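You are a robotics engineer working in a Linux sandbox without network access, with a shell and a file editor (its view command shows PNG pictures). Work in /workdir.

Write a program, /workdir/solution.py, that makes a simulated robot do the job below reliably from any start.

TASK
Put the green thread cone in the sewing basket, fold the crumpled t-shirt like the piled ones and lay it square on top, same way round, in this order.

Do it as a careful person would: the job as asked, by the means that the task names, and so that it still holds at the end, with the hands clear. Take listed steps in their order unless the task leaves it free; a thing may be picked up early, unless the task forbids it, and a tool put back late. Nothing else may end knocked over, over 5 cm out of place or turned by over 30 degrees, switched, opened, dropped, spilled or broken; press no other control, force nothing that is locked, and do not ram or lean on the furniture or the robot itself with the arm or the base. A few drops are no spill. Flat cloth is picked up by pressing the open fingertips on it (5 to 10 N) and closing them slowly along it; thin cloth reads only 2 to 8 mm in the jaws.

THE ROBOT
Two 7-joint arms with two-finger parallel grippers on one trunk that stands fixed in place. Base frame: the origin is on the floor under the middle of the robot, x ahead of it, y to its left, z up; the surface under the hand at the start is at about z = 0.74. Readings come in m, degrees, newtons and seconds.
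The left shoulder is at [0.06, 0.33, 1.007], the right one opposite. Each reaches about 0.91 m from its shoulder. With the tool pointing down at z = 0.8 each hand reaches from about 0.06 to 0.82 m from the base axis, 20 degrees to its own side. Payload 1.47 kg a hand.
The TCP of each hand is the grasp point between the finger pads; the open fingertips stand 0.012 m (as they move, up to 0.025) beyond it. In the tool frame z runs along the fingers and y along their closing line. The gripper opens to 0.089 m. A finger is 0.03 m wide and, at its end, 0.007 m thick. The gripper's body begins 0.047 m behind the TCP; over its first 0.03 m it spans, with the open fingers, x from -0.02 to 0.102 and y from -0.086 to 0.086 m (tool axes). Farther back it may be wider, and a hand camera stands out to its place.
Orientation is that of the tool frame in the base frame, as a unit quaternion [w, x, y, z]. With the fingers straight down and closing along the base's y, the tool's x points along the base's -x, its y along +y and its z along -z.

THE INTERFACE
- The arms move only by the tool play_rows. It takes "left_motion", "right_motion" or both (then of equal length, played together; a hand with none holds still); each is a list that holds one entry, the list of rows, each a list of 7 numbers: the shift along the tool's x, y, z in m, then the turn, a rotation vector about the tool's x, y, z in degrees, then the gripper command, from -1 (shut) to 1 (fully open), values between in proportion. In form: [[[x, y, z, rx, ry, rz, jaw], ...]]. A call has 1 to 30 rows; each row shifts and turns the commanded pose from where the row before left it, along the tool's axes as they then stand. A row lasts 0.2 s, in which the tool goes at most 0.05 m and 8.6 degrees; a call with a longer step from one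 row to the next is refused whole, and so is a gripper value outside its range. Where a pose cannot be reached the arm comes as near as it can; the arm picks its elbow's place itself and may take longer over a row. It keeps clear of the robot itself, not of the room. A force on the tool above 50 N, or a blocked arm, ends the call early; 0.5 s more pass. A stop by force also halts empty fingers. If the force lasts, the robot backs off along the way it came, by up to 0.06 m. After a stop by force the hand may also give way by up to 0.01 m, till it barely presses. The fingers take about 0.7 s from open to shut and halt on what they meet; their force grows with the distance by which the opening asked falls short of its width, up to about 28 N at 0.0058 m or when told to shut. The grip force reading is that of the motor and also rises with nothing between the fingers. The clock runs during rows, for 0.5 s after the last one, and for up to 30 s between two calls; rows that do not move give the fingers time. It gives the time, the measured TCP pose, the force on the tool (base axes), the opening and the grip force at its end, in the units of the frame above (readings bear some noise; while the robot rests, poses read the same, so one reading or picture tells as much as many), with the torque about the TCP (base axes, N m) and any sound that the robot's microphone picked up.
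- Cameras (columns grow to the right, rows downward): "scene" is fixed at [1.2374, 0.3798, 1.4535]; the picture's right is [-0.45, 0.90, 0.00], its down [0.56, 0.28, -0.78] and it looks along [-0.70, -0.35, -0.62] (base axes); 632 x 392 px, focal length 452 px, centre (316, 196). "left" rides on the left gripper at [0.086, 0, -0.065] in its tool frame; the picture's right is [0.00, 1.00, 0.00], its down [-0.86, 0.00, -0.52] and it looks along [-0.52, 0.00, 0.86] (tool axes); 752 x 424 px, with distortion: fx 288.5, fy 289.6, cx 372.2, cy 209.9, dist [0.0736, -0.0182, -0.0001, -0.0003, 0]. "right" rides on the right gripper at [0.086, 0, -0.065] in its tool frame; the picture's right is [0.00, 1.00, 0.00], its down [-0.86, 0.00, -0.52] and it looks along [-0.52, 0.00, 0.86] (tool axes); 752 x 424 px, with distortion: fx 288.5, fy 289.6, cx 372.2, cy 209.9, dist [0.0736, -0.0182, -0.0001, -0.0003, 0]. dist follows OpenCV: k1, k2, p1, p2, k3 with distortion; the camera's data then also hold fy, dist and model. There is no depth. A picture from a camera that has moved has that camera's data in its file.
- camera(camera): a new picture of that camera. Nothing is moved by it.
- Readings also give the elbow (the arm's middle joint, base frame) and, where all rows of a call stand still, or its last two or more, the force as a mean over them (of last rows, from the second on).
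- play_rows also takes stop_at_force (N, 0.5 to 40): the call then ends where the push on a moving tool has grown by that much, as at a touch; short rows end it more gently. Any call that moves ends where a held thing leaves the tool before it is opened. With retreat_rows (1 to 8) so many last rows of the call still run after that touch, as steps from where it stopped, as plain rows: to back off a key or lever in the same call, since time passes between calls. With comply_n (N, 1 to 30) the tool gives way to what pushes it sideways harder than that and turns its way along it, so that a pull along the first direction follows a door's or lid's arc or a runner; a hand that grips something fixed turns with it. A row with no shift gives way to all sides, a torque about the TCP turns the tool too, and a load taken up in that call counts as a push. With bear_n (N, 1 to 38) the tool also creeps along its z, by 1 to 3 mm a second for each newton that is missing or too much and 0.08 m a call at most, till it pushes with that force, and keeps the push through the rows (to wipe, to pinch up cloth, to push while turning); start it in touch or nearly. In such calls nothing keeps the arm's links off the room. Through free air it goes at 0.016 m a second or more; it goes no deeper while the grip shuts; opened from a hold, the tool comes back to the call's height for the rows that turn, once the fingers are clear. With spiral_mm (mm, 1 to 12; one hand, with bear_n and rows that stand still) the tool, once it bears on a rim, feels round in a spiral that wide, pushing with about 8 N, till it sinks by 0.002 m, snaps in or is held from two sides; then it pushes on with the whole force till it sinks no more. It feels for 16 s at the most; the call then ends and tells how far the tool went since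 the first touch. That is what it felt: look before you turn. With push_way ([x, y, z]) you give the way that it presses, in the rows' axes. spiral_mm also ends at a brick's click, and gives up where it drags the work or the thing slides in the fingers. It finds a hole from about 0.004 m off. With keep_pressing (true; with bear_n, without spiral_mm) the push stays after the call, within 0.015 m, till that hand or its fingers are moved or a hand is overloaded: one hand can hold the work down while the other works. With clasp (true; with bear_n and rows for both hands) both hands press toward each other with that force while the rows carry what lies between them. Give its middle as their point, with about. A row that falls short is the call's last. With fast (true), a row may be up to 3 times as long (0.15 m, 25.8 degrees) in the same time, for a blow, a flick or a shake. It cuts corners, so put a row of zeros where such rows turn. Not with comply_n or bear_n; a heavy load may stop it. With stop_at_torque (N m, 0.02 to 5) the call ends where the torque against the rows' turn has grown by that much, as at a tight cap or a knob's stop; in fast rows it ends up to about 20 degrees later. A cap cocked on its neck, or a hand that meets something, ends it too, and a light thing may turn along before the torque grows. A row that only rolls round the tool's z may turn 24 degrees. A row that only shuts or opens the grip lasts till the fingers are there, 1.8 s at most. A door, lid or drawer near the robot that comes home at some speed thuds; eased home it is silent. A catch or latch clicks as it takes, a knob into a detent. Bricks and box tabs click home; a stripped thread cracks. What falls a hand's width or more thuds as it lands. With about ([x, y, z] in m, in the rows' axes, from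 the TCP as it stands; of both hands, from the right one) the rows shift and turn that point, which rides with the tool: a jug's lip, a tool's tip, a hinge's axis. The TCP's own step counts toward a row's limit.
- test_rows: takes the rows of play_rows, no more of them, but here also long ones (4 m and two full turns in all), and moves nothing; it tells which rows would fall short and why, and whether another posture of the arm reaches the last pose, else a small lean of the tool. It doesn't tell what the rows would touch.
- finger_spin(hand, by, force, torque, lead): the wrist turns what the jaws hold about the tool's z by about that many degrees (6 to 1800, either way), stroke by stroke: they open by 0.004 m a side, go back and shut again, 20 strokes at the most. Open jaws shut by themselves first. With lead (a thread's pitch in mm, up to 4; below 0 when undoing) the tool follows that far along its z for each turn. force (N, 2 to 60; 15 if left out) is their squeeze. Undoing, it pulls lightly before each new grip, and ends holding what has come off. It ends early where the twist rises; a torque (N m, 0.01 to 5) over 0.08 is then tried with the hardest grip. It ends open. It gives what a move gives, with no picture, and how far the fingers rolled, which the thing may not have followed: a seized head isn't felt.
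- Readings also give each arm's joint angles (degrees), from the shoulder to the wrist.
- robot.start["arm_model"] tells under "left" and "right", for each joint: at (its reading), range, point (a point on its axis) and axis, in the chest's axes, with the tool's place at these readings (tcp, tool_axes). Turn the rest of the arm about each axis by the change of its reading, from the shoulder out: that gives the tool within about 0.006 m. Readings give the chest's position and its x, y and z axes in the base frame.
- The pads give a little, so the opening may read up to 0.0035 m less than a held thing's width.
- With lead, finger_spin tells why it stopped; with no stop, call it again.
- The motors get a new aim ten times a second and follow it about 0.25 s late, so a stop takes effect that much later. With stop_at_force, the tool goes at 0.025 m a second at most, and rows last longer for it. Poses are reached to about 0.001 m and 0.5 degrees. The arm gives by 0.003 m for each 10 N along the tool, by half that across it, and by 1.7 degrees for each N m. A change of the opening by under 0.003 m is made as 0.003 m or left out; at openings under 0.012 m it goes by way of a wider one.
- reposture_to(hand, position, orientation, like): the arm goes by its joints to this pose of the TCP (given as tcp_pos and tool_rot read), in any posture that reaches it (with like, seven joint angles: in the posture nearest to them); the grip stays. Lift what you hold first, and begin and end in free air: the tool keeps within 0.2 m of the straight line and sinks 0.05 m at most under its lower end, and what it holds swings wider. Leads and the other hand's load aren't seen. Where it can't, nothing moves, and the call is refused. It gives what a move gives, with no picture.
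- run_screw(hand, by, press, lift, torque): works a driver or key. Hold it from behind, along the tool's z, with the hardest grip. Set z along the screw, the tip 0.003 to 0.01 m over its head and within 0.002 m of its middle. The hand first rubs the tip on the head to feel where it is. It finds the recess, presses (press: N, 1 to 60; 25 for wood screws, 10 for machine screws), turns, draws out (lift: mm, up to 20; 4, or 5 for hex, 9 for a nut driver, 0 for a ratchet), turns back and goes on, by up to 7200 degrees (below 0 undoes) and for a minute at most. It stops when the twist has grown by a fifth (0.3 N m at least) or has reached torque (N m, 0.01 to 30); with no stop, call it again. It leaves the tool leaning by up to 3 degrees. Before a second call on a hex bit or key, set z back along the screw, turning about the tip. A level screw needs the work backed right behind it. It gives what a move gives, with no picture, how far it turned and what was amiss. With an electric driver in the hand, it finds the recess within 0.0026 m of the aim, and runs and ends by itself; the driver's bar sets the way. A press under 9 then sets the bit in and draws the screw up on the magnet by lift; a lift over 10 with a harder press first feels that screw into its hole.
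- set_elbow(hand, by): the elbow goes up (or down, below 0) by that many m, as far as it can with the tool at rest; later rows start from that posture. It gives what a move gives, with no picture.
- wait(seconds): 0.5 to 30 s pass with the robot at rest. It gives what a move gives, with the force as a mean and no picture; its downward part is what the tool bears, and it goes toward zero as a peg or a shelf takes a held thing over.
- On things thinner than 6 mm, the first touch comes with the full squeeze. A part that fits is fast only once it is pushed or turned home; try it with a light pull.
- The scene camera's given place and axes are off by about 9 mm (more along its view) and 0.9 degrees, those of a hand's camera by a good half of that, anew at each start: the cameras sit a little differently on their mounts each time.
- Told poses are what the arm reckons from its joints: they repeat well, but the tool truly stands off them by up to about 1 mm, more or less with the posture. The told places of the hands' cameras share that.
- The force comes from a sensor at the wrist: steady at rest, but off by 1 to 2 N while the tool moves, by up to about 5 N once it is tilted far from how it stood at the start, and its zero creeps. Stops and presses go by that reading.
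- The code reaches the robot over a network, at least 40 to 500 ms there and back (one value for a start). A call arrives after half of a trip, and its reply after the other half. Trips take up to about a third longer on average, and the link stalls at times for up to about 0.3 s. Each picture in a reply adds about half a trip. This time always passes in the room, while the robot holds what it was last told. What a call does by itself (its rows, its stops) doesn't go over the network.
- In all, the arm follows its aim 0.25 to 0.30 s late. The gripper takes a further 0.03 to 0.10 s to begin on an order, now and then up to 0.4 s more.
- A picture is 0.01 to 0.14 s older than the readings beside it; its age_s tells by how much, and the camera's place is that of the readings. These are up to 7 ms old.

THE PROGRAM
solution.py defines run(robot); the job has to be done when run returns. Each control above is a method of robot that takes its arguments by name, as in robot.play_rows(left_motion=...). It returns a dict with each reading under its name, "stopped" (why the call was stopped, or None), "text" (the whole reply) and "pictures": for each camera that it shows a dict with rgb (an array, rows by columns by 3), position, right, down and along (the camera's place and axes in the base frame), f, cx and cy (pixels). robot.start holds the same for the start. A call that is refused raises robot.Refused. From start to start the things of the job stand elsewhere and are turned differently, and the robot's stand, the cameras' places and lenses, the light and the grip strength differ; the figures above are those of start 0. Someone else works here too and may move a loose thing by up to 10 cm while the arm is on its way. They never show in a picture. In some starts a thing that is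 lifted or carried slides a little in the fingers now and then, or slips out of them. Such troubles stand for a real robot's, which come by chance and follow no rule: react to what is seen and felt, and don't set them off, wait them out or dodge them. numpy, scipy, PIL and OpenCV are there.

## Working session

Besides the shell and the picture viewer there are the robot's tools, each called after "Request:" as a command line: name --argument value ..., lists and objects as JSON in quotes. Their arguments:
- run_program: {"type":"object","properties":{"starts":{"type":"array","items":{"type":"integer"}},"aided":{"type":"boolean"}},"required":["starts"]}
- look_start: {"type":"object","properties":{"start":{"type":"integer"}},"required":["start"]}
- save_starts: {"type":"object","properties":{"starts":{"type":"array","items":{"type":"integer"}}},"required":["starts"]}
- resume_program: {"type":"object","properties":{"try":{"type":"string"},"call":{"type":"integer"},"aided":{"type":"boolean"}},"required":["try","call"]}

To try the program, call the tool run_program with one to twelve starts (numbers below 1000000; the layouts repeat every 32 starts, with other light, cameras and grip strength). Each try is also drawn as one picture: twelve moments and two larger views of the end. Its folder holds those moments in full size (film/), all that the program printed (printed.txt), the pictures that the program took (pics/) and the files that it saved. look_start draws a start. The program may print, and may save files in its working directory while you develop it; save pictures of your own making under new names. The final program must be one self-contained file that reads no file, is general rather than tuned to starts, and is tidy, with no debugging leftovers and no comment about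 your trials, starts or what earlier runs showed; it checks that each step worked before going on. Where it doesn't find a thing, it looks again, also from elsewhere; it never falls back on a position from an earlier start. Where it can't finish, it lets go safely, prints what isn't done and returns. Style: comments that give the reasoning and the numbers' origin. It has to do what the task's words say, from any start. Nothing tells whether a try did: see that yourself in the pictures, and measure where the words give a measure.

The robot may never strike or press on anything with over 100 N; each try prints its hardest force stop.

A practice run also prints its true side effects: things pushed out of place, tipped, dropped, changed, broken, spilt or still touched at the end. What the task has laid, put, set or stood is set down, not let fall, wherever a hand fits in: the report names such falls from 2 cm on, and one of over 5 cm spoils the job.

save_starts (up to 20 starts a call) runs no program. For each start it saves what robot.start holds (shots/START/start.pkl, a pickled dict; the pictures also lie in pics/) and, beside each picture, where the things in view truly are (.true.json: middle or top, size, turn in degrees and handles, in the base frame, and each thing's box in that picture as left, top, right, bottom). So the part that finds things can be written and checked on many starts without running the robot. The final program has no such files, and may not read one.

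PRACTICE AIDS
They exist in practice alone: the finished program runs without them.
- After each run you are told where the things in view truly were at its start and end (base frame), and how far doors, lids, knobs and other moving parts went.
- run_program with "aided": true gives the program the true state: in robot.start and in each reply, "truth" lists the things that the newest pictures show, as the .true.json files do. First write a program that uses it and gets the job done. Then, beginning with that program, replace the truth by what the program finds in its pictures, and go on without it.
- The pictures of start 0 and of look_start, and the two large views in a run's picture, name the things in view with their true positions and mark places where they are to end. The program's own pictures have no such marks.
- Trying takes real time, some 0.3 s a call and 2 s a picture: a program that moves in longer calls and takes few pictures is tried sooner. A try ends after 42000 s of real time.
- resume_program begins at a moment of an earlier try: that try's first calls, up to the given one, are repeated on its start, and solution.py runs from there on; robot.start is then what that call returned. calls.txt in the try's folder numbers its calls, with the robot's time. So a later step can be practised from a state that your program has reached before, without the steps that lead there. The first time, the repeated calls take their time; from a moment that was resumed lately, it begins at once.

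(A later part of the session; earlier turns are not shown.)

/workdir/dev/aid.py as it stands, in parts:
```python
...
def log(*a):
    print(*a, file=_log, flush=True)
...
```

View /workdir/dev/v.png

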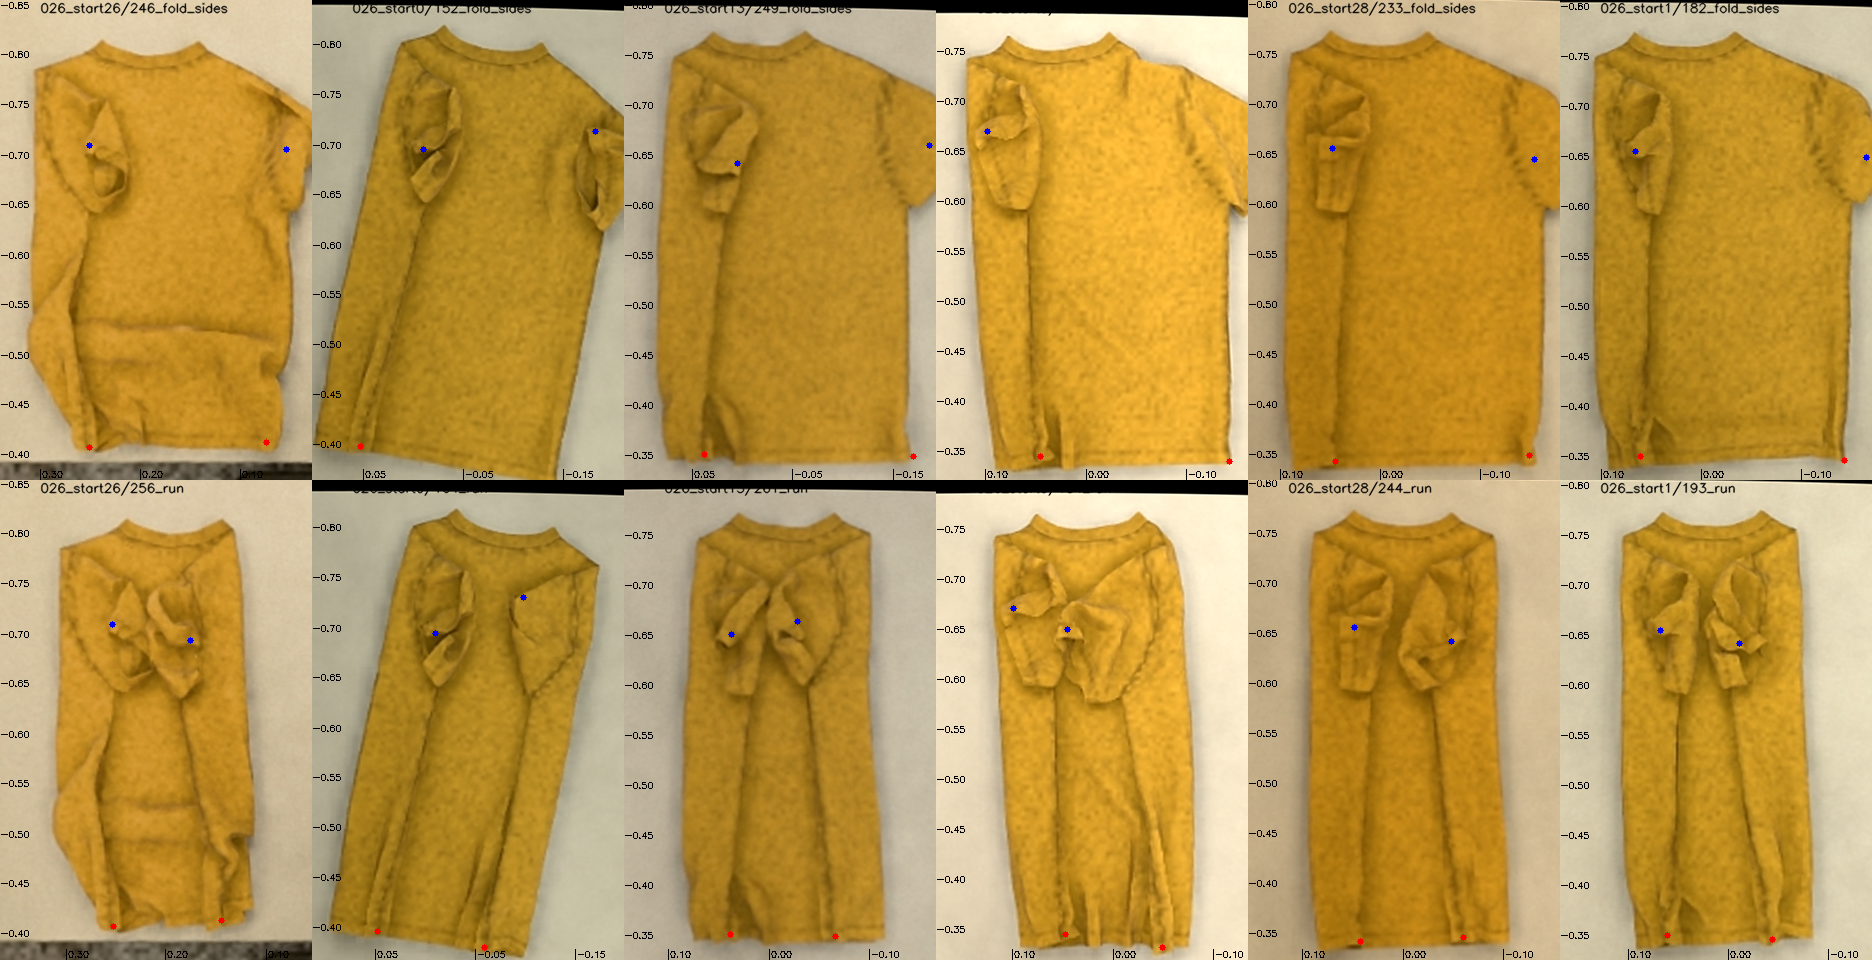

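```bash
cd /workdir && for n in 26 14 24 0 28; do echo "== $n $(grep -a -o "'edge': [0-9.]*" runs/026_start$n/log.txt)"; awk '/TAKE hem/ {s++} s==1 && /lay:|came/ {print} s==1 && /FIT/ {print; exit}' runs/026_start$n/log.txt | cut -c1-235 | sed 's/F\[[^]]*\]//g; s/  */ /g'; done; python3 - <<'E'
import pickle,numpy as np
L=pickle.load(open('/workdir/dev/layouts.pkl','rb'))
for n in range(32):
    l=L[n]; print(n,'edge %.2f'%l['edge'],'pile',np.round(l['pile'],2),round(l['pyaw']),'basket',np.round(l['basket'],2))
E
```

```text
== 26 'edge': 0.39
229 play lay:1355 t=452.2 r=46 l[0.8 0.343 1.208] w0.0041 j[-14 30 16 56 3 54 -3] r[0.795 0.068 1.201] w0.0036 j[33 41 -8 56 15 18 19]
230 play lay:1357 t=453.8 r=18 l[0.8 0.352 1.207] w0.0041 j[-15 30 16 56 4 55 -4] r[0.794 0.058 1.201] w0.0041 j[32 39 -7 59 16 17 18] 
231 play lay:1362 t=458.4 r=53 l[0.416 0.346 0.781] w0.0041 j[-10 -2 12 163 33 4 -30] r[0.415 0.071 0.781] w0.0041 j[ 68 24 -18 125 -8 21 60]
235 came run:1415 right [([[0.419, 0.07, 0.742], [0.411, 0.359, 0.743], [0.709, 0.376, 0.741], [0.706, 0.054, 0.745]], [0.804, 0.191, 0.742], 0.84, 0.78)]
 FIT score 0.90 hem 1 sleeves 1 area 0.124 angle 1 face_up False [0.406 0.208]
== 14 'edge': 0.392
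106 play lay:1355 t=178.2 r=56 l[0.858 0.055 1.2 ] w0.0032 j[ 9 44 17 55 -3 14 6] r[ 0.818 -0.202 1.209] w0.0028 j[14 31 -9 57 13 45 13]
107 play lay:1357 t=180.1 r=22 l[0.86 0.07 1.2 ] w0.0032 j[ 6 43 20 56 -2 14 3] r[ 0.815 -0.22 1.209] w0.0028 j[12 30 -8 59 14 45 10] 
108 play lay:1362 t=185.4 r=66 l[0.468 0.13 0.781] w0.0032 j[ 16 12 8 145 -16 8 29] r[ 0.422 -0.136 0.78 ] w0.0028 j[ 37 6 -10 151 -32 10 68]
112 came run:1415 right [([[0.478, 0.137, 0.743], [0.425, -0.156, 0.745], [0.727, -0.228, 0.741], [0.768, 0.103, 0.741]], [0.841, -0.064, 0.742], 0.87, 0.77)]
 FIT score 1.13 hem 1 sleeves 1 area 0.130 angle -11 face_up True [ 0.441 -0.005]
== 24 'edge': 0.39
144 play lay:1355 t=243.8 r=53 l[0.857 0.063 1.2 ] w0.0036 j[ 9 42 16 57 0 13 3] r[ 0.816 -0.207 1.209] w0.0044 j[10 30 -4 59 10 44 14]
145 play lay:1357 t=245.2 r=18 l[0.859 0.072 1.199] w0.0036 j[ 8 42 18 57 1 13 2] r[ 0.814 -0.214 1.208] w0.0048 j[10 29 -3 60 11 43 13] 
146 play lay:1362 t=249.7 r=64 l[0.464 0.132 0.782] w0.0036 j[ 18 11 7 146 -14 8 27] r[ 0.419 -0.136 0.781] w0.0044 j[ 32 6 -5 151 -34 11 70]
150 came run:1415 right [([[0.415, -0.152, 0.75], [0.452, 0.147, 0.749], [0.76, 0.114, 0.741], [0.715, -0.215, 0.741]], [0.843, -0.041, 0.742], 0.9, 0.77)]
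 FIT score 1.07 hem 1 sleeves 1 area 0.134 angle -7 face_up False [ 0.436 -0.002]
== 0 'edge': 0.34
134 play lay:1355 t=223.9 r=64 l[0.847 0.058 1.201] w0.0040 j[13 40 10 55 6 21 2] r[ 0.806 -0.208 1.207] w0.0032 j[ 7 29 2 59 5 47 16]
135 play lay:1357 t=225.6 r=23 l[0.848 0.069 1.2 ] w0.0040 j[11 40 11 56 7 20 0] r[ 0.803 -0.219 1.208] w0.0032 j[ 6 28 2 61 6 46 15] 
136 play lay:1362 t=231.2 r=71 l[0.418 0.137 0.78 ] w0.0040 j[ 24 5 2 155 -17 4 32] r[ 0.369 -0.132 0.781] w0.0032 j[ 20 0 10 158 -40 11 79]
140 came run:1415 right [([[0.364, -0.149, 0.748], [0.415, 0.155, 0.75], [0.713, 0.117, 0.741], [0.716, -0.184, 0.763]], [0.801, -0.076, 0.742], 0.88, 0.779)]
 FIT score 1.16 hem 1 sleeves 1 area 0.129 angle -10 face_up False [0.391 0.004]
== 28 'edge': 0.24
177 play lay:1355 t=252.0 r=48 l[0.79 0.134 1.209] w0.0031 j[ 6 30 12 58 1 48 13] r[ 0.79 -0.131 1.21 ] w0.0035 j[19 29 -8 58 14 48 8]
178 play lay:1357 t=253.5 r=18 l[0.791 0.146 1.209] w0.0031 j[ 5 29 12 59 2 47 12] r[ 0.79 -0.142 1.21 ] w0.0035 j[18 29 -8 59 15 48 7] 
179 play lay:1362 t=258.1 r=61 l[0.346 0.134 0.779] w0.0031 j[ 6 -4 24 164 -36 6 67] r[ 0.343 -0.13 0.782] w0.0035 j[ 27 -4 4 163 -36 8 67]
183 came run:1415 right [([[0.341, 0.149, 0.759], [0.339, -0.141, 0.75], [0.649, -0.153, 0.741], [0.646, 0.183, 0.753]], [0.756, -0.02, 0.742], 0.89, 0.772)]
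 FIT score 1.23 hem 1 sleeves 1 area 0.134 angle -1 face_up True [0.341 0.001]
0 edge 0.34 pile [ 0.73 -0.45] -21 basket [0.62 0.32]
1 edge 0.19 pile [ 0.47 -0.43] 22 basket [0.51 0.4 ]
2 edge 0.36 pile [ 0.6 -0.3] -17 basket [0.7  0.49]
3 edge 0.29 pile [ 0.67 -0.4 ] -10 basket [0.5 0.4]
4 edge 0.19 pile [ 0.56 -0.48] -2 basket [0.38 0.29]
5 edge 0.25 pile [ 0.53 -0.43] 0 basket [0.46 0.34]
6 edge 0.23 pile [ 0.57 -0.43] 3 basket [0.42 0.34]
7 edge 0.20 pile [ 0.46 -0.33] 13 basket [0.41 0.45]
8 edge 0.26 pile [ 0.55 -0.29] 22 basket [0.53 0.51]
9 edge 0.19 pile [ 0.37 -0.43] 35 basket [0.46 0.39]
10 edge 0.25 pile [ 0.6  -0.36] -16 basket [0.59 0.44]
11 edge 0.21 pile [ 0.45 -0.3 ] -22 basket [0.47 0.48]
12 edge 0.19 pile [ 0.4 -0.5] 11 basket [0.47 0.28]
13 edge 0.19 pile [ 0.55 -0.4 ] -22 basket [0.53 0.37]
14 edge 0.40 pile [ 0.6  -0.48] 0 basket [0.67 0.3 ]
15 edge 0.20 pile [ 0.45 -0.43] 73 basket [0.36 0.36]
16 edge 0.19 pile [ 0.33 -0.4 ] -2 basket [0.37 0.37]
17 edge 0.20 pile [ 0.55 -0.36] -6 basket [0.44 0.45]
18 edge 0.32 pile [ 0.57 -0.52] 10 basket [0.7  0.24]
19 edge 0.23 pile [ 0.55 -0.54] -3 basket [0.52 0.23]
20 edge 0.28 pile [ 0.49 -0.5 ] 3 basket [0.58 0.27]
21 edge 0.39 pile [ 0.66 -0.53] -6 basket [0.59 0.29]
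22 edge 0.29 pile [ 0.67 -0.59] -26 basket [0.53 0.21]
23 edge 0.20 pile [ 0.54 -0.3 ] -1 basket [0.5  0.48]
24 edge 0.38 pile [ 0.7  -0.45] -29 basket [0.62 0.27]
25 edge 0.16 pile [ 0.48 -0.49] -8 basket [0.35 0.29]
26 edge 0.39 pile [ 0.66 -0.17] 11 basket [0.62 0.58]
27 edge 0.24 pile [ 0.54 -0.22] 3 basket [0.45 0.55]
28 edge 0.24 pile [ 0.52 -0.47] 30 basket [0.57 0.34]
29 edge 0.29 pile [ 0.64 -0.25] -11 basket [0.63 0.57]
30 edge 0.29 pile [ 0.55 -0.29] 23 basket [0.6  0.54]
31 edge 0.28 pile [ 0.64 -0.27] 5 basket [0.6  0.54]
```

```bash
cd /workdir && awk '$1>=262 && $1<=282' runs/026_start9/log.txt | cut -c1-235 | sed 's/F\[[^]]*\]//g; s/  */ /g' | grep -av "came"; python3 - <<'E'
import re,glob,numpy as np
from collections import Counter
C=Counter()
for f in sorted(glob.glob('/workdir/runs/026_*/log.txt')):
    for l in open(f,errors='ignore'):
        for h,j in re.findall(r' ([lr])\[[^\]]*\] F\[[^\]]*\] w[\d.]+ j\[([^\]]*)\]',l):
            j=np.array(j.split(),float)
            # sideways swing of the elbow
            if abs(j[2])>60: C[(f.split('/')[-2][9:],h,l.split()[1][:4],l.split()[2].split(':')[0])]+=1
print(sorted(C.items()))
E
grep -a -h "!!" runs/026_*/log.txt | grep -av "as much as was asked" | cut -c1-150 | sed 's/[0-9]\+/N/g' | sort | uniq -c | sort -rn | head -20
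```

```text
262 play go_alone:786 t=573.9 r=2 l[0.42 0.381 1.065] w0.0888 j[ -8 -22 0 123 0 80 17] r[ 0.475 -0.015 1.247] w0.0888 j[-81 -2 122 75 -10 86 40]
263 repo untwist:300 t=577.4 r=2 r[ 0.475 -0.016 1.247] w0.0888 j[-133 -1 176 75 -13 86 42]
266 play pinch:899 t=586.6 r=5 l[ 0.364 -0.146 0.786] w0.0396 j[ 31 36 30 104 -24 46 74] r[ 0.682 -0.184 0.828] w0.0396 j[-144 -46 148 80 26 61 -2]
267 play pinch:899 t=588.6 r=11 l[ 0.364 -0.146 0.786] w0.0396 j[ 31 36 30 104 -24 46 74] r[ 0.683 -0.183 0.787] w0.0396 j[-144 -50 148 81 28 57 -3]
268 play press:891 t=590.3 r=13 l[ 0.364 -0.147 0.767] w0.0396 j[ 32 38 29 104 -26 44 75] r[ 0.683 -0.184 0.768] w0.0400 j[-144 -52 149 82 30 55 -4]
269 play pinch:906 t=592.2 r=34 l[ 0.364 -0.128 0.767] w0.0036 j[ 28 36 31 108 -26 43 75] r[ 0.683 -0.166 0.769] w0.0036 j[-143 -52 149 80 30 56 -2]
270 play fold:1470 t=596.6 r=70 l[ 0.363 -0.063 0.775] w0.0036 j[ -2 29 47 138 -15 5 53] r[ 0.675 -0.014 0.787] w0.0032 j[-125 -66 138 58 17 65 26]
271 play fold:1473 t=598.9 r=31 l[ 0.363 -0.044 0.775] w0.0196 j[ -8 28 50 141 -15 5 51] r[0.675 0.006 0.787] w0.0204 j[-125 -68 138 55 17 66 28]
272 play release:923 t=601.2 r=19 l[ 0.362 -0.022 0.88 ] w0.0296 j[-53 21 96 143 -7 22 47] r[0.663 0.021 0.894] w0.0304 j[-122 -59 136 55 14 73 28]
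274 play go_alone:786 t=605.1 r=2 l[0.421 0.38 1.066] w0.0884 j[-115 44 130 120 -32 91 48] r[ 0.471 -0.019 1.247] w0.0888 j[-78 0 121 76 -12 86 42]
275 repo untwist:300 t=608.6 r=2 r[ 0.472 -0.019 1.247] w0.0888 j[-78 0 121 76 -12 86 42]
276 repo untwist:300 t=612.3 r=2 l[0.42 0.381 1.065] w0.0884 j[ -8 -22 0 123 0 79 17]
279 play pinch:899 t=619.1 r=15 l[0.347 0.06 0.788] w0.0392 j[ -6 5 47 150 11 20 123] r[ 0.353 -0.075 0.786] w0.0400 j[-84 -9 127 146 14 30 119]
280 play press:891 t=620.9 r=19 l[0.348 0.059 0.769] w0.0396 j[ -3 10 43 151 3 15 128] r[ 0.354 -0.074 0.768] w0.0408 j[-89 -13 133 145 20 27 114]
281 play pinch:906 t=622.8 r=35 l[0.366 0.059 0.769] w0.0036 j[ -3 12 40 148 1 17 128] r[ 0.372 -0.072 0.77 ] w0.0040 j[-92 -15 134 142 23 29 110]
282 play fold:1470 t=629.3 r=104 l[0.682 0.076 0.79 ] w0.0036 j[ 0 64 33 56 -11 71 114] r[ 0.686 -0.065 0.789] w0.0036 j[-141 -65 141 55 45 77 91]
[(('0', 'l', 'play', 'go_alone'), 1), (('0', 'l', 'play', 'release'), 2), (('0', 'r', 'play', 'fold'), 2), (('0', 'r', 'play', 'go_alone'), 1), (('0', 'r', 'play', 'release'), 1), (('1', 'l', 'play', 'release'), 1), (('1', 'r', 'play', 'go_alone'), 2), (('1', 'r', 'play', 'pinch'), 1), (('1', 'r', 'play', 'press'), 1), (('1', 'r', 'play', 'release'), 1), (('1', 'r', 'play', 'spin'), 1), (('1', 'r', 'repo', 'untwist'), 1), (('13', 'l', 'play', 'go_alone'), 1), (('13', 'l', 'play', 'release'), 1), (('16', 'l', 'play', 'go_alone'), 1), (('16', 'l', 'play', 'release'), 1), (('16', 'r', 'play', 'go_alone'), 4), (('16', 'r', 'play', 'lay'), 1), (('16', 'r', 'play', 'spin'), 5), (('22', 'l', 'play', 'go_alone'), 1), (('22', 'l', 'play', 'let_go'), 1), (('22', 'l', 'play', 'release'), 1), (('24', 'l', 'play', 'go_alone'), 1), (('24', 'l', 'play', 'release'), 1), (('28', 'l', 'play', 'go_alone'),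 1), (('28', 'l', 'play', 'release'), 1), (('28', 'r', 'play', 'go_alone'), 2), (('3', 'l', 'play', 'go_alone'), 3), (('3', 'l', 'play', 'lay'), 3), (('3', 'l', 'play', 'lift'), 1), (('3', 'l', 'play', 'release'), 3), (('31', 'l', 'play', 'go_alone'), 1), (('31', 'l', 'play', 'pinch'), 2), (('31', 'l', 'play', 'press'), 1), (('9', 'l', 'play', 'go_alone'), 1), (('9', 'l', 'play', 'release'), 1), (('9', 'r', 'play', 'fold'), 4), (('9', 'r', 'play', 'go_alone'), 5), (('9', 'r', 'play', 'pinch'), 5), (('9', 'r', 'play', 'press'), 2), (('9', 'r', 'play', 'release'), 3), (('9', 'r', 'play', 'slide'), 3), (('9', 'r', 'play', 'spin'), 3), (('9', 'r', 'repo', 'untwist'), 2)]
      4    !! left hand out of reach, approached as far as the arm can: row N (row N: the arm would meet the other arm; short by N.N m and N.N degrees)
      3    !! stopped in row N (left hand): the held thing left the tool; the commanded pose is now the measured one
      1    !! stopped in row N (left hand): the arm was blocked; the commanded pose is now the measured one
      1    !! stopped in row N (left hand): the arm was blocked (forearm on something outside); the commanded pose is now the measured one
      1    !! left hand out of reach, approached as far as the arm can: row N (row N: the arm is stretched; short by N.N m and N.N degrees) 
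      1    !! heard: thud 
```

```bash
cd /workdir && python3 - <<'E'
import json,glob,pickle,numpy as np
for f in glob.glob('shots/15/*.true.json')+glob.glob('shots/15/pics/*.true.json'):
    d=json.load(open(f)); d=d if isinstance(d,list) else d.get('things',d)
    print(f,[(t['name'],t.get('centre'),t.get('yaw',t.get('turn')), t.get('size')) for t in d if 'folded' in t['name']])
st=pickle.load(open('shots/15/start.pkl','rb'))
print(json.dumps(st['arm_model']['left'])[:1500])
E
```

```text
shots/15/pics/000_scene.true.json []
shots/15/pics/000_right.true.json []
shots/15/pics/000_left.true.json []
{"at": [37.92, -20.49, -15.15, 120.52, -5.34, 79.37, -155.33], "range": [[-175.0, 175.0], [-116.0, 118.0], [-175.0, 175.0], [-3.0, 181.0], [-175.0, 175.0], [-95.0, 178.0], [-175.0, 175.0]], "point": [[0.06, 0.33, 0.0], [0.06, 0.33, 0.0], [-0.0209, 0.393, 0.2745], [0.025, 0.3747, 0.2922], [0.3468, 0.2348, 0.3048], [0.3468, 0.2348, 0.3048], [0.4158, 0.203, 0.2078]], "axis": [[0.0, 0.0, -1.0], [0.6145, 0.7889, 0.0], [0.2761, -0.2151, -0.9367], [0.4, 0.9119, -0.0915], [-0.8931, 0.4103, 0.1846], [0.4175, 0.9087, 0.0], [0.0002, -0.0001, 1.0]], "slides": [false, false, false, false, false, false, false], "tcp": [0.4158, 0.2031, 0.058], "tool_axes": [[-1.0, 0.0001, 0.0002], [0.0001, 1.0, 0.0001], [-0.0002, 0.0001, -1.0]]}
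```

```bash
cd /workdir && grep -a "carry:\|TROUBLE.*carry\|!!" runs/026_start28/log.txt | head -40 | cut -c1-175; python3 - <<'E'
import pickle,glob
for f in sorted(glob.glob('/workdir/runs/026_start28/*.pkl'))[:40]:
    p=pickle.load(open(f,'rb'))
    c=[t for t in p[1] or [] if 'cone' in t['name']]
    if c and ('carry' in f): print(f[-20:],{k:v for k,v in c[0].items() if k not in('name','box')})
E
for n in 0 3 16 26 1 13 22 31 9 14 24; do grep -a "carry:" runs/026_start$n/log.txt | grep -a play | sed -n '3,5p' | grep -o "w0\.[0-9]*" | tr '\n' ' '; echo -n " | "; done
```

```text
53 came carry:1163 left [([[0.468, -0.09, 0.741], [0.466, -0.115, 0.741], [0.528, -0.15, 0.741], [0.406, -0.132, 0.747]], [0.542, -0.09, 0.75], 0.23, 0.808)]
54 play carry:1166 t=57.8 r=1 l[ 0.329 -0.307  0.859] F[ 0.   0.4 -0.6] w0.0760 j[ 54  44  18  76 -16  52   9]
55 play carry:1167 t=61.2 r=2 l[ 0.33  -0.306  0.79 ] F[ 0.   0.1 -0.2] w0.0760 j[ 55  50  17  78 -18  44  10]
56 play carry:1169 t=62.4 r=1 l[ 0.33  -0.306  0.79 ] F[ 0.6 -0.5  1.5] w0.0417 j[ 55  49  17  79 -18  44  10]
57 play carry:1173 t=64.3 r=2 l[ 0.358 -0.231  0.88 ] F[ 0.3  0.3 -0.4] w0.0000 j[ 48  31  18  93 -13  48  12] 
   !! stopped in row 6 (left hand): the held thing left the tool; the commanded pose is now the measured one
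   TROUBLE stopped in row 6 (left hand): the held thing left the tool; the commanded pose is now the measured one move carry run
75 came carry:1163 left [([[0.468, -0.09, 0.741], [0.466, -0.115, 0.741], [0.528, -0.15, 0.741], [0.406, -0.132, 0.747]], [0.542, -0.09, 0.75], 0.23, 0.808)]
76 play carry:1166 t=88.3 r=1 l[ 0.34  -0.266  0.859] F[-0.2 -0.3  0.1] w0.0753 j[ 46  47  29  71 -23  67  12]
77 play carry:1167 t=91.7 r=2 l[ 0.339 -0.266  0.788] F[ 0.  -0.2  0.1] w0.0753 j[ 47  52  27  74 -25  60  13]
78 play carry:1169 t=93.4 r=2 l[ 0.339 -0.266  0.788] F[ 0.  -0.3  0.1] w0.0421 j[ 47  52  27  74 -25  60  13]
79 play carry:1173 t=95.2 r=2 l[ 0.363 -0.203  0.879] F[ 0.  -0.2  0.1] w0.0000 j[ 38  35  29  87 -19  62  13] 
   !! heard: thud 
   !! stopped in row 6 (left hand): the held thing left the tool; the commanded pose is now the measured one
   TROUBLE stopped in row 6 (left hand): the held thing left the tool; the commanded pose is now the measured one move carry run
97 came carry:1163 left [([[0.468, -0.09, 0.741], [0.466, -0.115, 0.741], [0.528, -0.15, 0.741], [0.406, -0.132, 0.747]], [0.542, -0.09, 0.75], 0.23, 0.808)]
98 play carry:1166 t=120.6 r=1 l[ 0.337 -0.257  0.859] F[ 0.  -0.2 -0.2] w0.0753 j[ 45  45  29  75 -22  66  12]
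99 play carry:1167 t=124.0 r=3 l[ 0.337 -0.257  0.789] F[-0.2  0.   0. ] w0.0753 j[ 46  50  27  78 -25  58  13]
100 play carry:1169 t=125.9 r=2 l[ 0.337 -0.257  0.789] F[ 0.  -0.1  0.2] w0.0421 j[ 46  50  27  78 -25  58  13]
101 play carry:1173 t=130.0 r=5 l[0.492 0.143 0.88 ] F[-0.4 -0.7 -0.1] w0.0000 j[  7   7  17 125  -2  49   0] 
   !! stopped in row 18 (left hand): the held thing left the tool; the commanded pose is now the measured one
   TROUBLE stopped in row 18 (left hand): the held thing left the tool; the commanded pose is now the measured one move carry run
123 came carry:1163 left [([[0.468, -0.09, 0.741], [0.466, -0.115, 0.741], [0.528, -0.15, 0.741], [0.406, -0.132, 0.747]], [0.542, -0.09, 0.75], 0.23, 0.808)]
124 play carry:1166 t=154.7 r=1 l[0.474 0.083 0.858] F[ 0.  -0.2  0.4] w0.0737 j[ 37  10  -6 123   2  46  -1]
125 play carry:1167 t=158.1 r=2 l[0.473 0.083 0.788] F[0.  0.  0.2] w0.0737 j[ 36  19  -5 126   3  36  -2]
126 play carry:1169 t=159.8 r=2 l[0.473 0.084 0.788] F[0.1 0.  0.1] w0.0421 j[ 36  19  -5 126   3  36  -2]
127 play carry:1173 t=163.0 r=4 l[0.568 0.34  0.878] F[ 0.1 -0.4 -0.5] w0.0421 j[ 20  14 -23 116   7  51  -7]
129 play carry:1179 t=164.3 r=1 l[0.568 0.339 0.818] F[ 0.1 -0.3 -0.4] w0.0421 j[ 19  20 -21 119  10  43  -9]
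130 play carry:1180 t=166.3 r=2 l[0.567 0.34  0.792] F[0.  0.2 0.7] w0.0421 j[ 18  23 -20 120  12  39 -10] 
   !! stopped in row 1 (left hand): the force on the tool changed by as much as was asked; the commanded pose now lies on the row's line, as far along as the tool got
131 play carry:1182 t=168.7 r=2 l[0.568 0.339 0.888] F[-0.1  0.  -0.2] w0.0667 j[ 20  13 -22 115   6  53  -6]
   !! stopped in row 10 (left hand): the force on the tool changed by as much as was asked; the commanded pose now lies on the row's line, as far along as the tool got
   !! stopped in row 5 (right hand): the force on the tool changed by as much as was asked; the commanded pose now lies on the row's line, as far along as the tool got
   !! stopped in row 12 (right hand): the force on the tool changed by as much as was asked; the commanded pose now lies on the row's line, as far along as the tool got
   !! stopped in row 6 (right hand): the force on the tool changed by as much as was asked; the commanded pose now lies on the row's line, as far along as the tool got
   !! stopped in row 1 (right hand): the force on the tool changed by as much as was asked; the commanded pose now lies on the row's line, as far along as the tool got
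tart28/053_carry.pkl {'centre': [0.335, -0.306, 0.783], 'size': [0.048, 0.048, 0.086], 'yaw': 168.0, 'tilt': 0, 'foot_top_z': [0.74, 0.826]}
tart28/075_carry.pkl {'centre': [0.344, -0.267, 0.783], 'size': [0.048, 0.048, 0.086], 'yaw': 170.0, 'tilt': 0, 'foot_top_z': [0.74, 0.826]}
tart28/097_carry.pkl {'centre': [0.342, -0.258, 0.783], 'size': [0.048, 0.048, 0.086], 'yaw': 169.0, 'tilt': 0, 'foot_top_z': [0.74, 0.826]}
tart28/123_carry.pkl {'centre': [0.472, 0.087, 0.783], 'size': [0.048, 0.048, 0.086], 'yaw': -156.0, 'tilt': 0, 'foot_top_z': [0.74, 0.826]}
w0.0420 w0.0392 w0.0392  | w0.0420 w0.0420 w0.0420  | w0.0421 w0.0421 w0.0421  | w0.0416 w0.0416 w0.0416  | w0.0416 w0.0416 w0.0416  | w0.0421 w0.0421 w0.0421  | w0.0421 w0.0412 w0.0412  | w0.0420 w0.0420 w0.0420  | w0.0420 w0.0420 w0.0420  | w0.0421 w0.0421 w0.0421  | w0.0420 w0.0420 w0.0420  | 
```

```bash
cd /workdir; ls; wc -l src/*.py; cat src/a_*.py
```

```text
dev
pics
runs
shots
solution.py
src
start0
  310 src/a_core.py
  174 src/b_see.py
  225 src/c_shirt.py
  373 src/d_bench.py
  127 src/e_cone.py
  215 src/f_spread.py
  118 src/g_fold.py
  298 src/h_stack.py
 1840 total
"""Put the thread cone in the basket, then spread, fold and pile the t-shirt."""
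import itertools

import cv2
import numpy as np
from scipy.ndimage import gaussian_filter1d
from scipy.optimize import least_squares
from scipy.spatial import cKDTree
from scipy.spatial.transform import Rotation

HANDS = ("left", "right")
SIDE = {"left": 1.0, "right": -1.0}
OTHER = {"left": "right", "right": "left"}
SHOULDER = {h: np.array([0.06, 0.33 * SIDE[h], 1.007]) for h in HANDS}
OPEN = 0.089          # widest opening of the jaws
TIP = 0.025           # fingertips beyond the TCP at openings under about 0.05 m
# The arm, from robot.start["arm_model"]: the wrist centre lies 0.247 m behind
# the TCP and 0.076 m to the side of the tool's axis. Stretched out it is
# 0.649 m from the shoulder, folded up 0.14 m; a margin is kept at both ends.
WRIST_BACK, WRIST_SIDE, SPAN_MIN, SPAN_MAX = 0.247, 0.076, 0.21, 0.625
UPPER_ARM, FOREARM = 0.298, 0.351


class Trouble(Exception):
    """A step did not work out; the caller may look again and retry."""


# ------------------------------------------------------------------ geometry

def unit(v):
    v = np.asarray(v, float)
    return v / max(np.linalg.norm(v), 1e-9)


def perp(v):
    """v turned a quarter turn to the left."""
    return np.array([-v[1], v[0]])


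def heading(v):
    return np.degrees(np.arctan2(v[1], v[0]))


def direction(degrees):
    return np.array([np.cos(np.radians(degrees)), np.sin(np.radians(degrees))])


def dist(a, b):
    return float(np.linalg.norm(np.subtract(a, b)))


def wrap(degrees):
    return (degrees + 180.0) % 360.0 - 180.0


# A pose is seven numbers: the point between the fingertips (x, y, z), the lean
# of the fingers from straight down toward +x and +y and the yaw (degrees), and
# the opening. At yaw 180 the jaws close along y and the camera is on the far
# side; that is also the middle of the last joint's range.
XY, Z, LEAN, YAW, GAP = slice(0, 2), 2, slice(3, 5), 5, 6


def pose(xy, z, yaw, lean=(0.0, 0.0), gap=0.0):
    return np.array([xy[0], xy[1], z, lean[0], lean[1], yaw, gap], float)


def changed(s, xy=None, z=None, yaw=None, lean=None, gap=None):
    s = s.copy()
    for part, value in ((XY, xy), (Z, z), (YAW, yaw), (LEAN, lean), (GAP, gap)):
        if value is not None:
            s[part] = value
    return s


def tilt(lean):
    return cv2.Rodrigues(np.radians([lean[1], -lean[0], 0.0]))[0]


def axes(s):
    """The tool's axes as columns."""
    c, n = direction(s[YAW])
    return tilt(s[LEAN]) @ np.array([[-c, -n, 0.0], [-n, c, 0.0], [0.0, 0.0, -1.0]])


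def tcp(s):
    return s[:3] - TIP * axes(s)[:, 2]


def backed(s, by):
    """The pose drawn back along the fingers."""
    s = s.copy()
    s[:3] -= by * axes(s)[:, 2]
    return s


def azimuth(hand, s):
    """The way that the arm points, seen from above."""
    return heading((backed(s, WRIST_BACK)[:3] - SHOULDER[hand])[:2])


def span(hand, s):
    """Distance from the shoulder to the wrist centre."""
    along = axes(s)[:, 2]
    w = s[:3] - (TIP + WRIST_BACK) * along - SHOULDER[hand]
    ahead = w @ along
    return float(np.hypot(ahead, np.linalg.norm(w - ahead * along) - WRIST_SIDE))


def reachable(hand, s):
    return SPAN_MIN <= span(hand, s) <= SPAN_MAX


def within_reach(hand, s):
    """The pose, its fingers leant away from (or toward) the shoulder as far as the reach asks, or as far as helps."""
    out = unit(s[XY] - SHOULDER[hand][:2])
    sign = 1.0 if span(hand, s) > SPAN_MAX else -1.0
    for extra in np.arange(0.0, 80.0, 2.0):
        t = changed(s, lean=s[LEAN] + sign * extra * out)
        if reachable(hand, t):
            break
    return t


def far_out(hand, xy, z):
    """Whether a hand would have to lean by more than 70 degrees to get to a place."""
    return span(hand, pose(xy, z, 180.0, 70 * unit(xy - SHOULDER[hand][:2]))) > SPAN_MAX - 0.005


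def yaw_strain(hand, s):
    """Roughly the last joint's angle; it ends at 175 degrees either way."""
    return abs(s[YAW] - 180.0 - azimuth(hand, s))


def yaws_closing_along(hand, xy, way):
    """The yaws, nearest to the middle of the range first, at which the jaws close along way."""
    middle = 180.0 + heading(np.asarray(xy) - SHOULDER[hand][:2])
    first = middle + wrap(2 * (heading(way) - 90.0 - middle)) / 2
    second = first + (180.0 if first < middle else -180.0)
    return [yaw for yaw in (first, second) if abs(yaw - middle) < 155.0]


def finger_drop(s):
    """How far the lowest corner of a finger (0.03 m wide, 0.007 m thick) is under the pose's point."""
    R = axes(s)
    return 0.015 * abs(R[2, 0]) + (s[GAP] / 2 + 0.007) * abs(R[2, 1])


def tip_retreat(gap):
    """The fingers swing on links 0.055 m long: fully open, their tips stand 0.013 m farther back than TIP says."""
    return 0.055 - np.sqrt(0.055 ** 2 - (gap / 2 - 0.009) ** 2)


def hand_points(s):
    """Corners of the fingertips, then of the knuckles, the gripper's body and its camera, from the data sheet."""
    outer, half = s[GAP] / 2 + 0.007, 0.05 + s[GAP] * 0.4
    corners = [(x, y, TIP) for x in (-0.012, 0.012) for y in (-outer, outer)]
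    corners += [(x, y, -0.02) for x in (-0.015, 0.015) for y in (-outer - 0.014, outer + 0.014)]
    corners += [(x, y, -0.047) for x in (-0.02, 0.03) for y in (-half, 0.0, half)]
    corners += [(x, y, z) for x in (0.065, 0.102) for y in (-0.022, 0.022) for z in (-0.047, -0.085)]
    return tcp(s) + np.array(corners) @ axes(s).T


# The hand as a chain of balls in the tool's axes: x, y, z and radius.
HAND_BALLS = np.array([(0, 0, 0.01, 0.022), (0, 0, -0.03, 0.03), (0, 0.04, -0.07, 0.032), (0, -0.04, -0.07, 0.032),
                       (0.085, 0, -0.068, 0.03), (0.06, 0, -0.12, 0.025), (0, 0, -0.12, 0.055),
                       (0, 0, -0.18, 0.055), (0, 0, -0.25, 0.06)])


def arm_balls(hand, s):
    """Middles and radii of balls that cover hand and forearm, with the elbow up."""
    R, point = axes(s), tcp(s)
    wrist = point - WRIST_BACK * R[:, 2]
    back = SHOULDER[hand] - wrist
    wrist = wrist + WRIST_SIDE * unit(back - (back @ R[:, 2]) * R[:, 2])
    out, length = unit(wrist - SHOULDER[hand]), np.clip(dist(wrist, SHOULDER[hand]), 0.1, 0.645)
    ahead = (UPPER_ARM ** 2 - FOREARM ** 2 + length ** 2) / (2 * length)
    rise = np.sqrt(max(UPPER_ARM ** 2 - ahead ** 2, 0.0))
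    elbow = SHOULDER[hand] + ahead * out + rise * unit((0, 0, 1) - out[2] * out)
    middles = np.vstack([point + HAND_BALLS[:, :3] @ R.T, np.linspace(wrist, elbow, 6)])
    return middles, np.r_[HAND_BALLS[:, 3], [0.06] * 6]


def gap_between(a, b):
    """Free space between two sets of balls."""
    return float((np.linalg.norm(a[0][:, None] - b[0][None], axis=2) - a[1][:, None] - b[1][None]).min())


# -------------------------------------------------------------------- motion

class Arms:
    """Moves the hands through poses and keeps track of what was commanded."""

    def __init__(self, robot):
        self.robot = robot
        self.reading = robot.start
        self.at = {}
        for hand in HANDS:
            self.at[hand] = self.measured(hand, self.width(hand) if self.width(hand) > 0.012 else 0.0)

    def width(self, hand):
        return self.reading[hand + "_gripper_width"]

    def force(self, hand):
        return np.array(self.reading[hand + "_force"], float)

    def holds(self, hand):
        """Empty jaws read 0.0000 m when shut, the thinnest hold of cloth 0.0015 m."""
        return self.at[hand][GAP] == 0.0 and self.width(hand) > 0.0006

    def measured(self, hand, gap):
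        w, x, y, z = self.reading[hand + "_tool_rot"]
        R = Rotation.from_quat([x, y, z, w]).as_matrix()
        along = R[:, 2]
        lean = unit(along[:2]) * np.degrees(np.arctan2(np.hypot(*along[:2]), -along[2]))
        tip = np.array(self.reading[hand + "_tcp_pos"]) + TIP * along
        s = pose(tip, tip[2], heading(-(tilt(lean).T @ R)[:2, 0]), lean, gap)
        # Of the yaws that differ by whole turns, the last joint tells the true one.
        near = 180.0 + azimuth(hand, s) + SIDE[hand] * self.reading[hand + "_joint angles"][6]
        s[YAW] = near + wrap(s[YAW] - near)
        return s

    def order(self, control, **arguments):
        try:
            self.reading = control(**arguments)
        except self.robot.Refused as refusal:
            raise Trouble(str(refusal))

    def picture(self, camera):
        return self.robot.camera(camera=camera)["pictures"][camera]

    def steps(self, paths, step, turn):
        """Poses for each row; both hands pass their waypoints together."""
        rows = {h: [self.at[h]] for h in paths}
        for goals in zip(*paths.values()):
            moves = {h: goal - rows[h][-1] for h, goal in zip(paths, goals)}
            count = 1
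            for move in moves.values():
                angle = np.hypot(np.linalg.norm(move[LEAN]), move[YAW]) + 0.3 * np.linalg.norm(move[LEAN])
                length = np.linalg.norm(move[:3]) + TIP * np.radians(np.linalg.norm(move[LEAN]))
                count = max(count, int(np.ceil(max(length / step, angle / turn) - 1e-6)))
            for hand, move in moves.items():
                first = rows[hand][-1]
                rows[hand] += [first + move * k / count for k in range(1, count + 1)]
        return rows

    @staticmethod
    def encode(poses):
        rows = []
        for a, b in zip(poses, poses[1:]):
            R = axes(a)
            spin = np.degrees(Rotation.from_matrix(R.T @ axes(b)).as_rotvec())
            jaw = np.clip(2 * b[GAP] / OPEN - 1, -1, 1)
            rows.append([float(v) for v in (*(R.T @ (tcp(b) - tcp(a))), *spin, jaw)])
        return [rows]

    def apart(self, **paths):
        """The least free space between the arms on these paths."""
        rows = self.steps(paths, 0.04, 20.0)
        count = len(next(iter(rows.values())))
        left, right = (rows.get(h, [self.at[h]] * count)[1:] for h in HANDS)
        return min(gap_between(arm_balls("left", a), arm_balls("right", b)) for a, b in zip(left, right))

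    def feasible(self, **paths):
        """Whether the arms stay apart on these paths and the robot finds no fault with them."""
        if self.apart(**paths) < 0.005:
            return False
        rows = self.steps(paths, 0.12, 30.0)
        try:
            reply = self.robot.test_rows(**{h + "_motion": self.encode(r[:31]) for h, r in rows.items()})
        except self.robot.Refused:
            return False
        return "short" not in reply["text"]

    def move(self, step=0.045, turn=8.0, touch=None, **paths):
        """Play the paths. With touch (N) a contact ends the move, and True is returned."""
        rows = self.steps(paths, step, turn)
        count = len(next(iter(rows.values()))) - 1
        options = {"stop_at_force": touch} if touch else {}
        for first in range(0, count, 30):
            part = {h: r[first:first + 31] for h, r in rows.items()}
            self.order(self.robot.play_rows, **{h + "_motion": self.encode(r) for h, r in part.items()}, **options)
            stopped = self.reading["stopped"]
            short = "out of reach" in self.reading["text"]
            for hand, poses in part.items():
                gap = poses[-1][GAP]
                if stopped or short:
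                    gap = min(poses, key=lambda s: dist(tcp(s), self.reading[hand + "_tcp_pos"]))[GAP]
                self.at[hand] = self.measured(hand, gap) if stopped or short else poses[-1]
            if stopped and touch and "as much as was asked" in stopped:
                return True
            if stopped:
                raise Trouble(stopped)
            if short and any(dist(self.at[h][:3], p[-1][:3]) > 0.008 for h, p in part.items()):
                raise Trouble("an arm fell short of its goal")
        return False

    def untwist(self, hand):
        """With the upper arm upright, joints 1 and 3 drift against each other, and in time run into their ends."""
        if abs(self.reading[hand + "_joint angles"][2]) > 18:
            self.reset(hand, self.at[hand])

    def reset(self, hand, s):
        """Go to a pose by the joints, into the plain posture: elbow up, wrist untwisted."""
        x, y, z, w = Rotation.from_matrix(axes(s)).as_quat()
        like = [-SIDE[hand] * azimuth(hand, s), -10.0, 0.0, 115.0, 0.0, 70.0,
                SIDE[hand] * (s[YAW] - 180.0 - azimuth(hand, s))]
        self.order(self.robot.reposture_to, hand=hand, position=[float(v) for v in tcp(s)],
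                   orientation=[float(v) for v in (w, x, y, z)], like=[float(v) for v in like])
        gap = self.at[hand][GAP]
        self.at[hand] = self.measured(hand, gap) if self.reading["stopped"] else changed(s, gap=gap)
```

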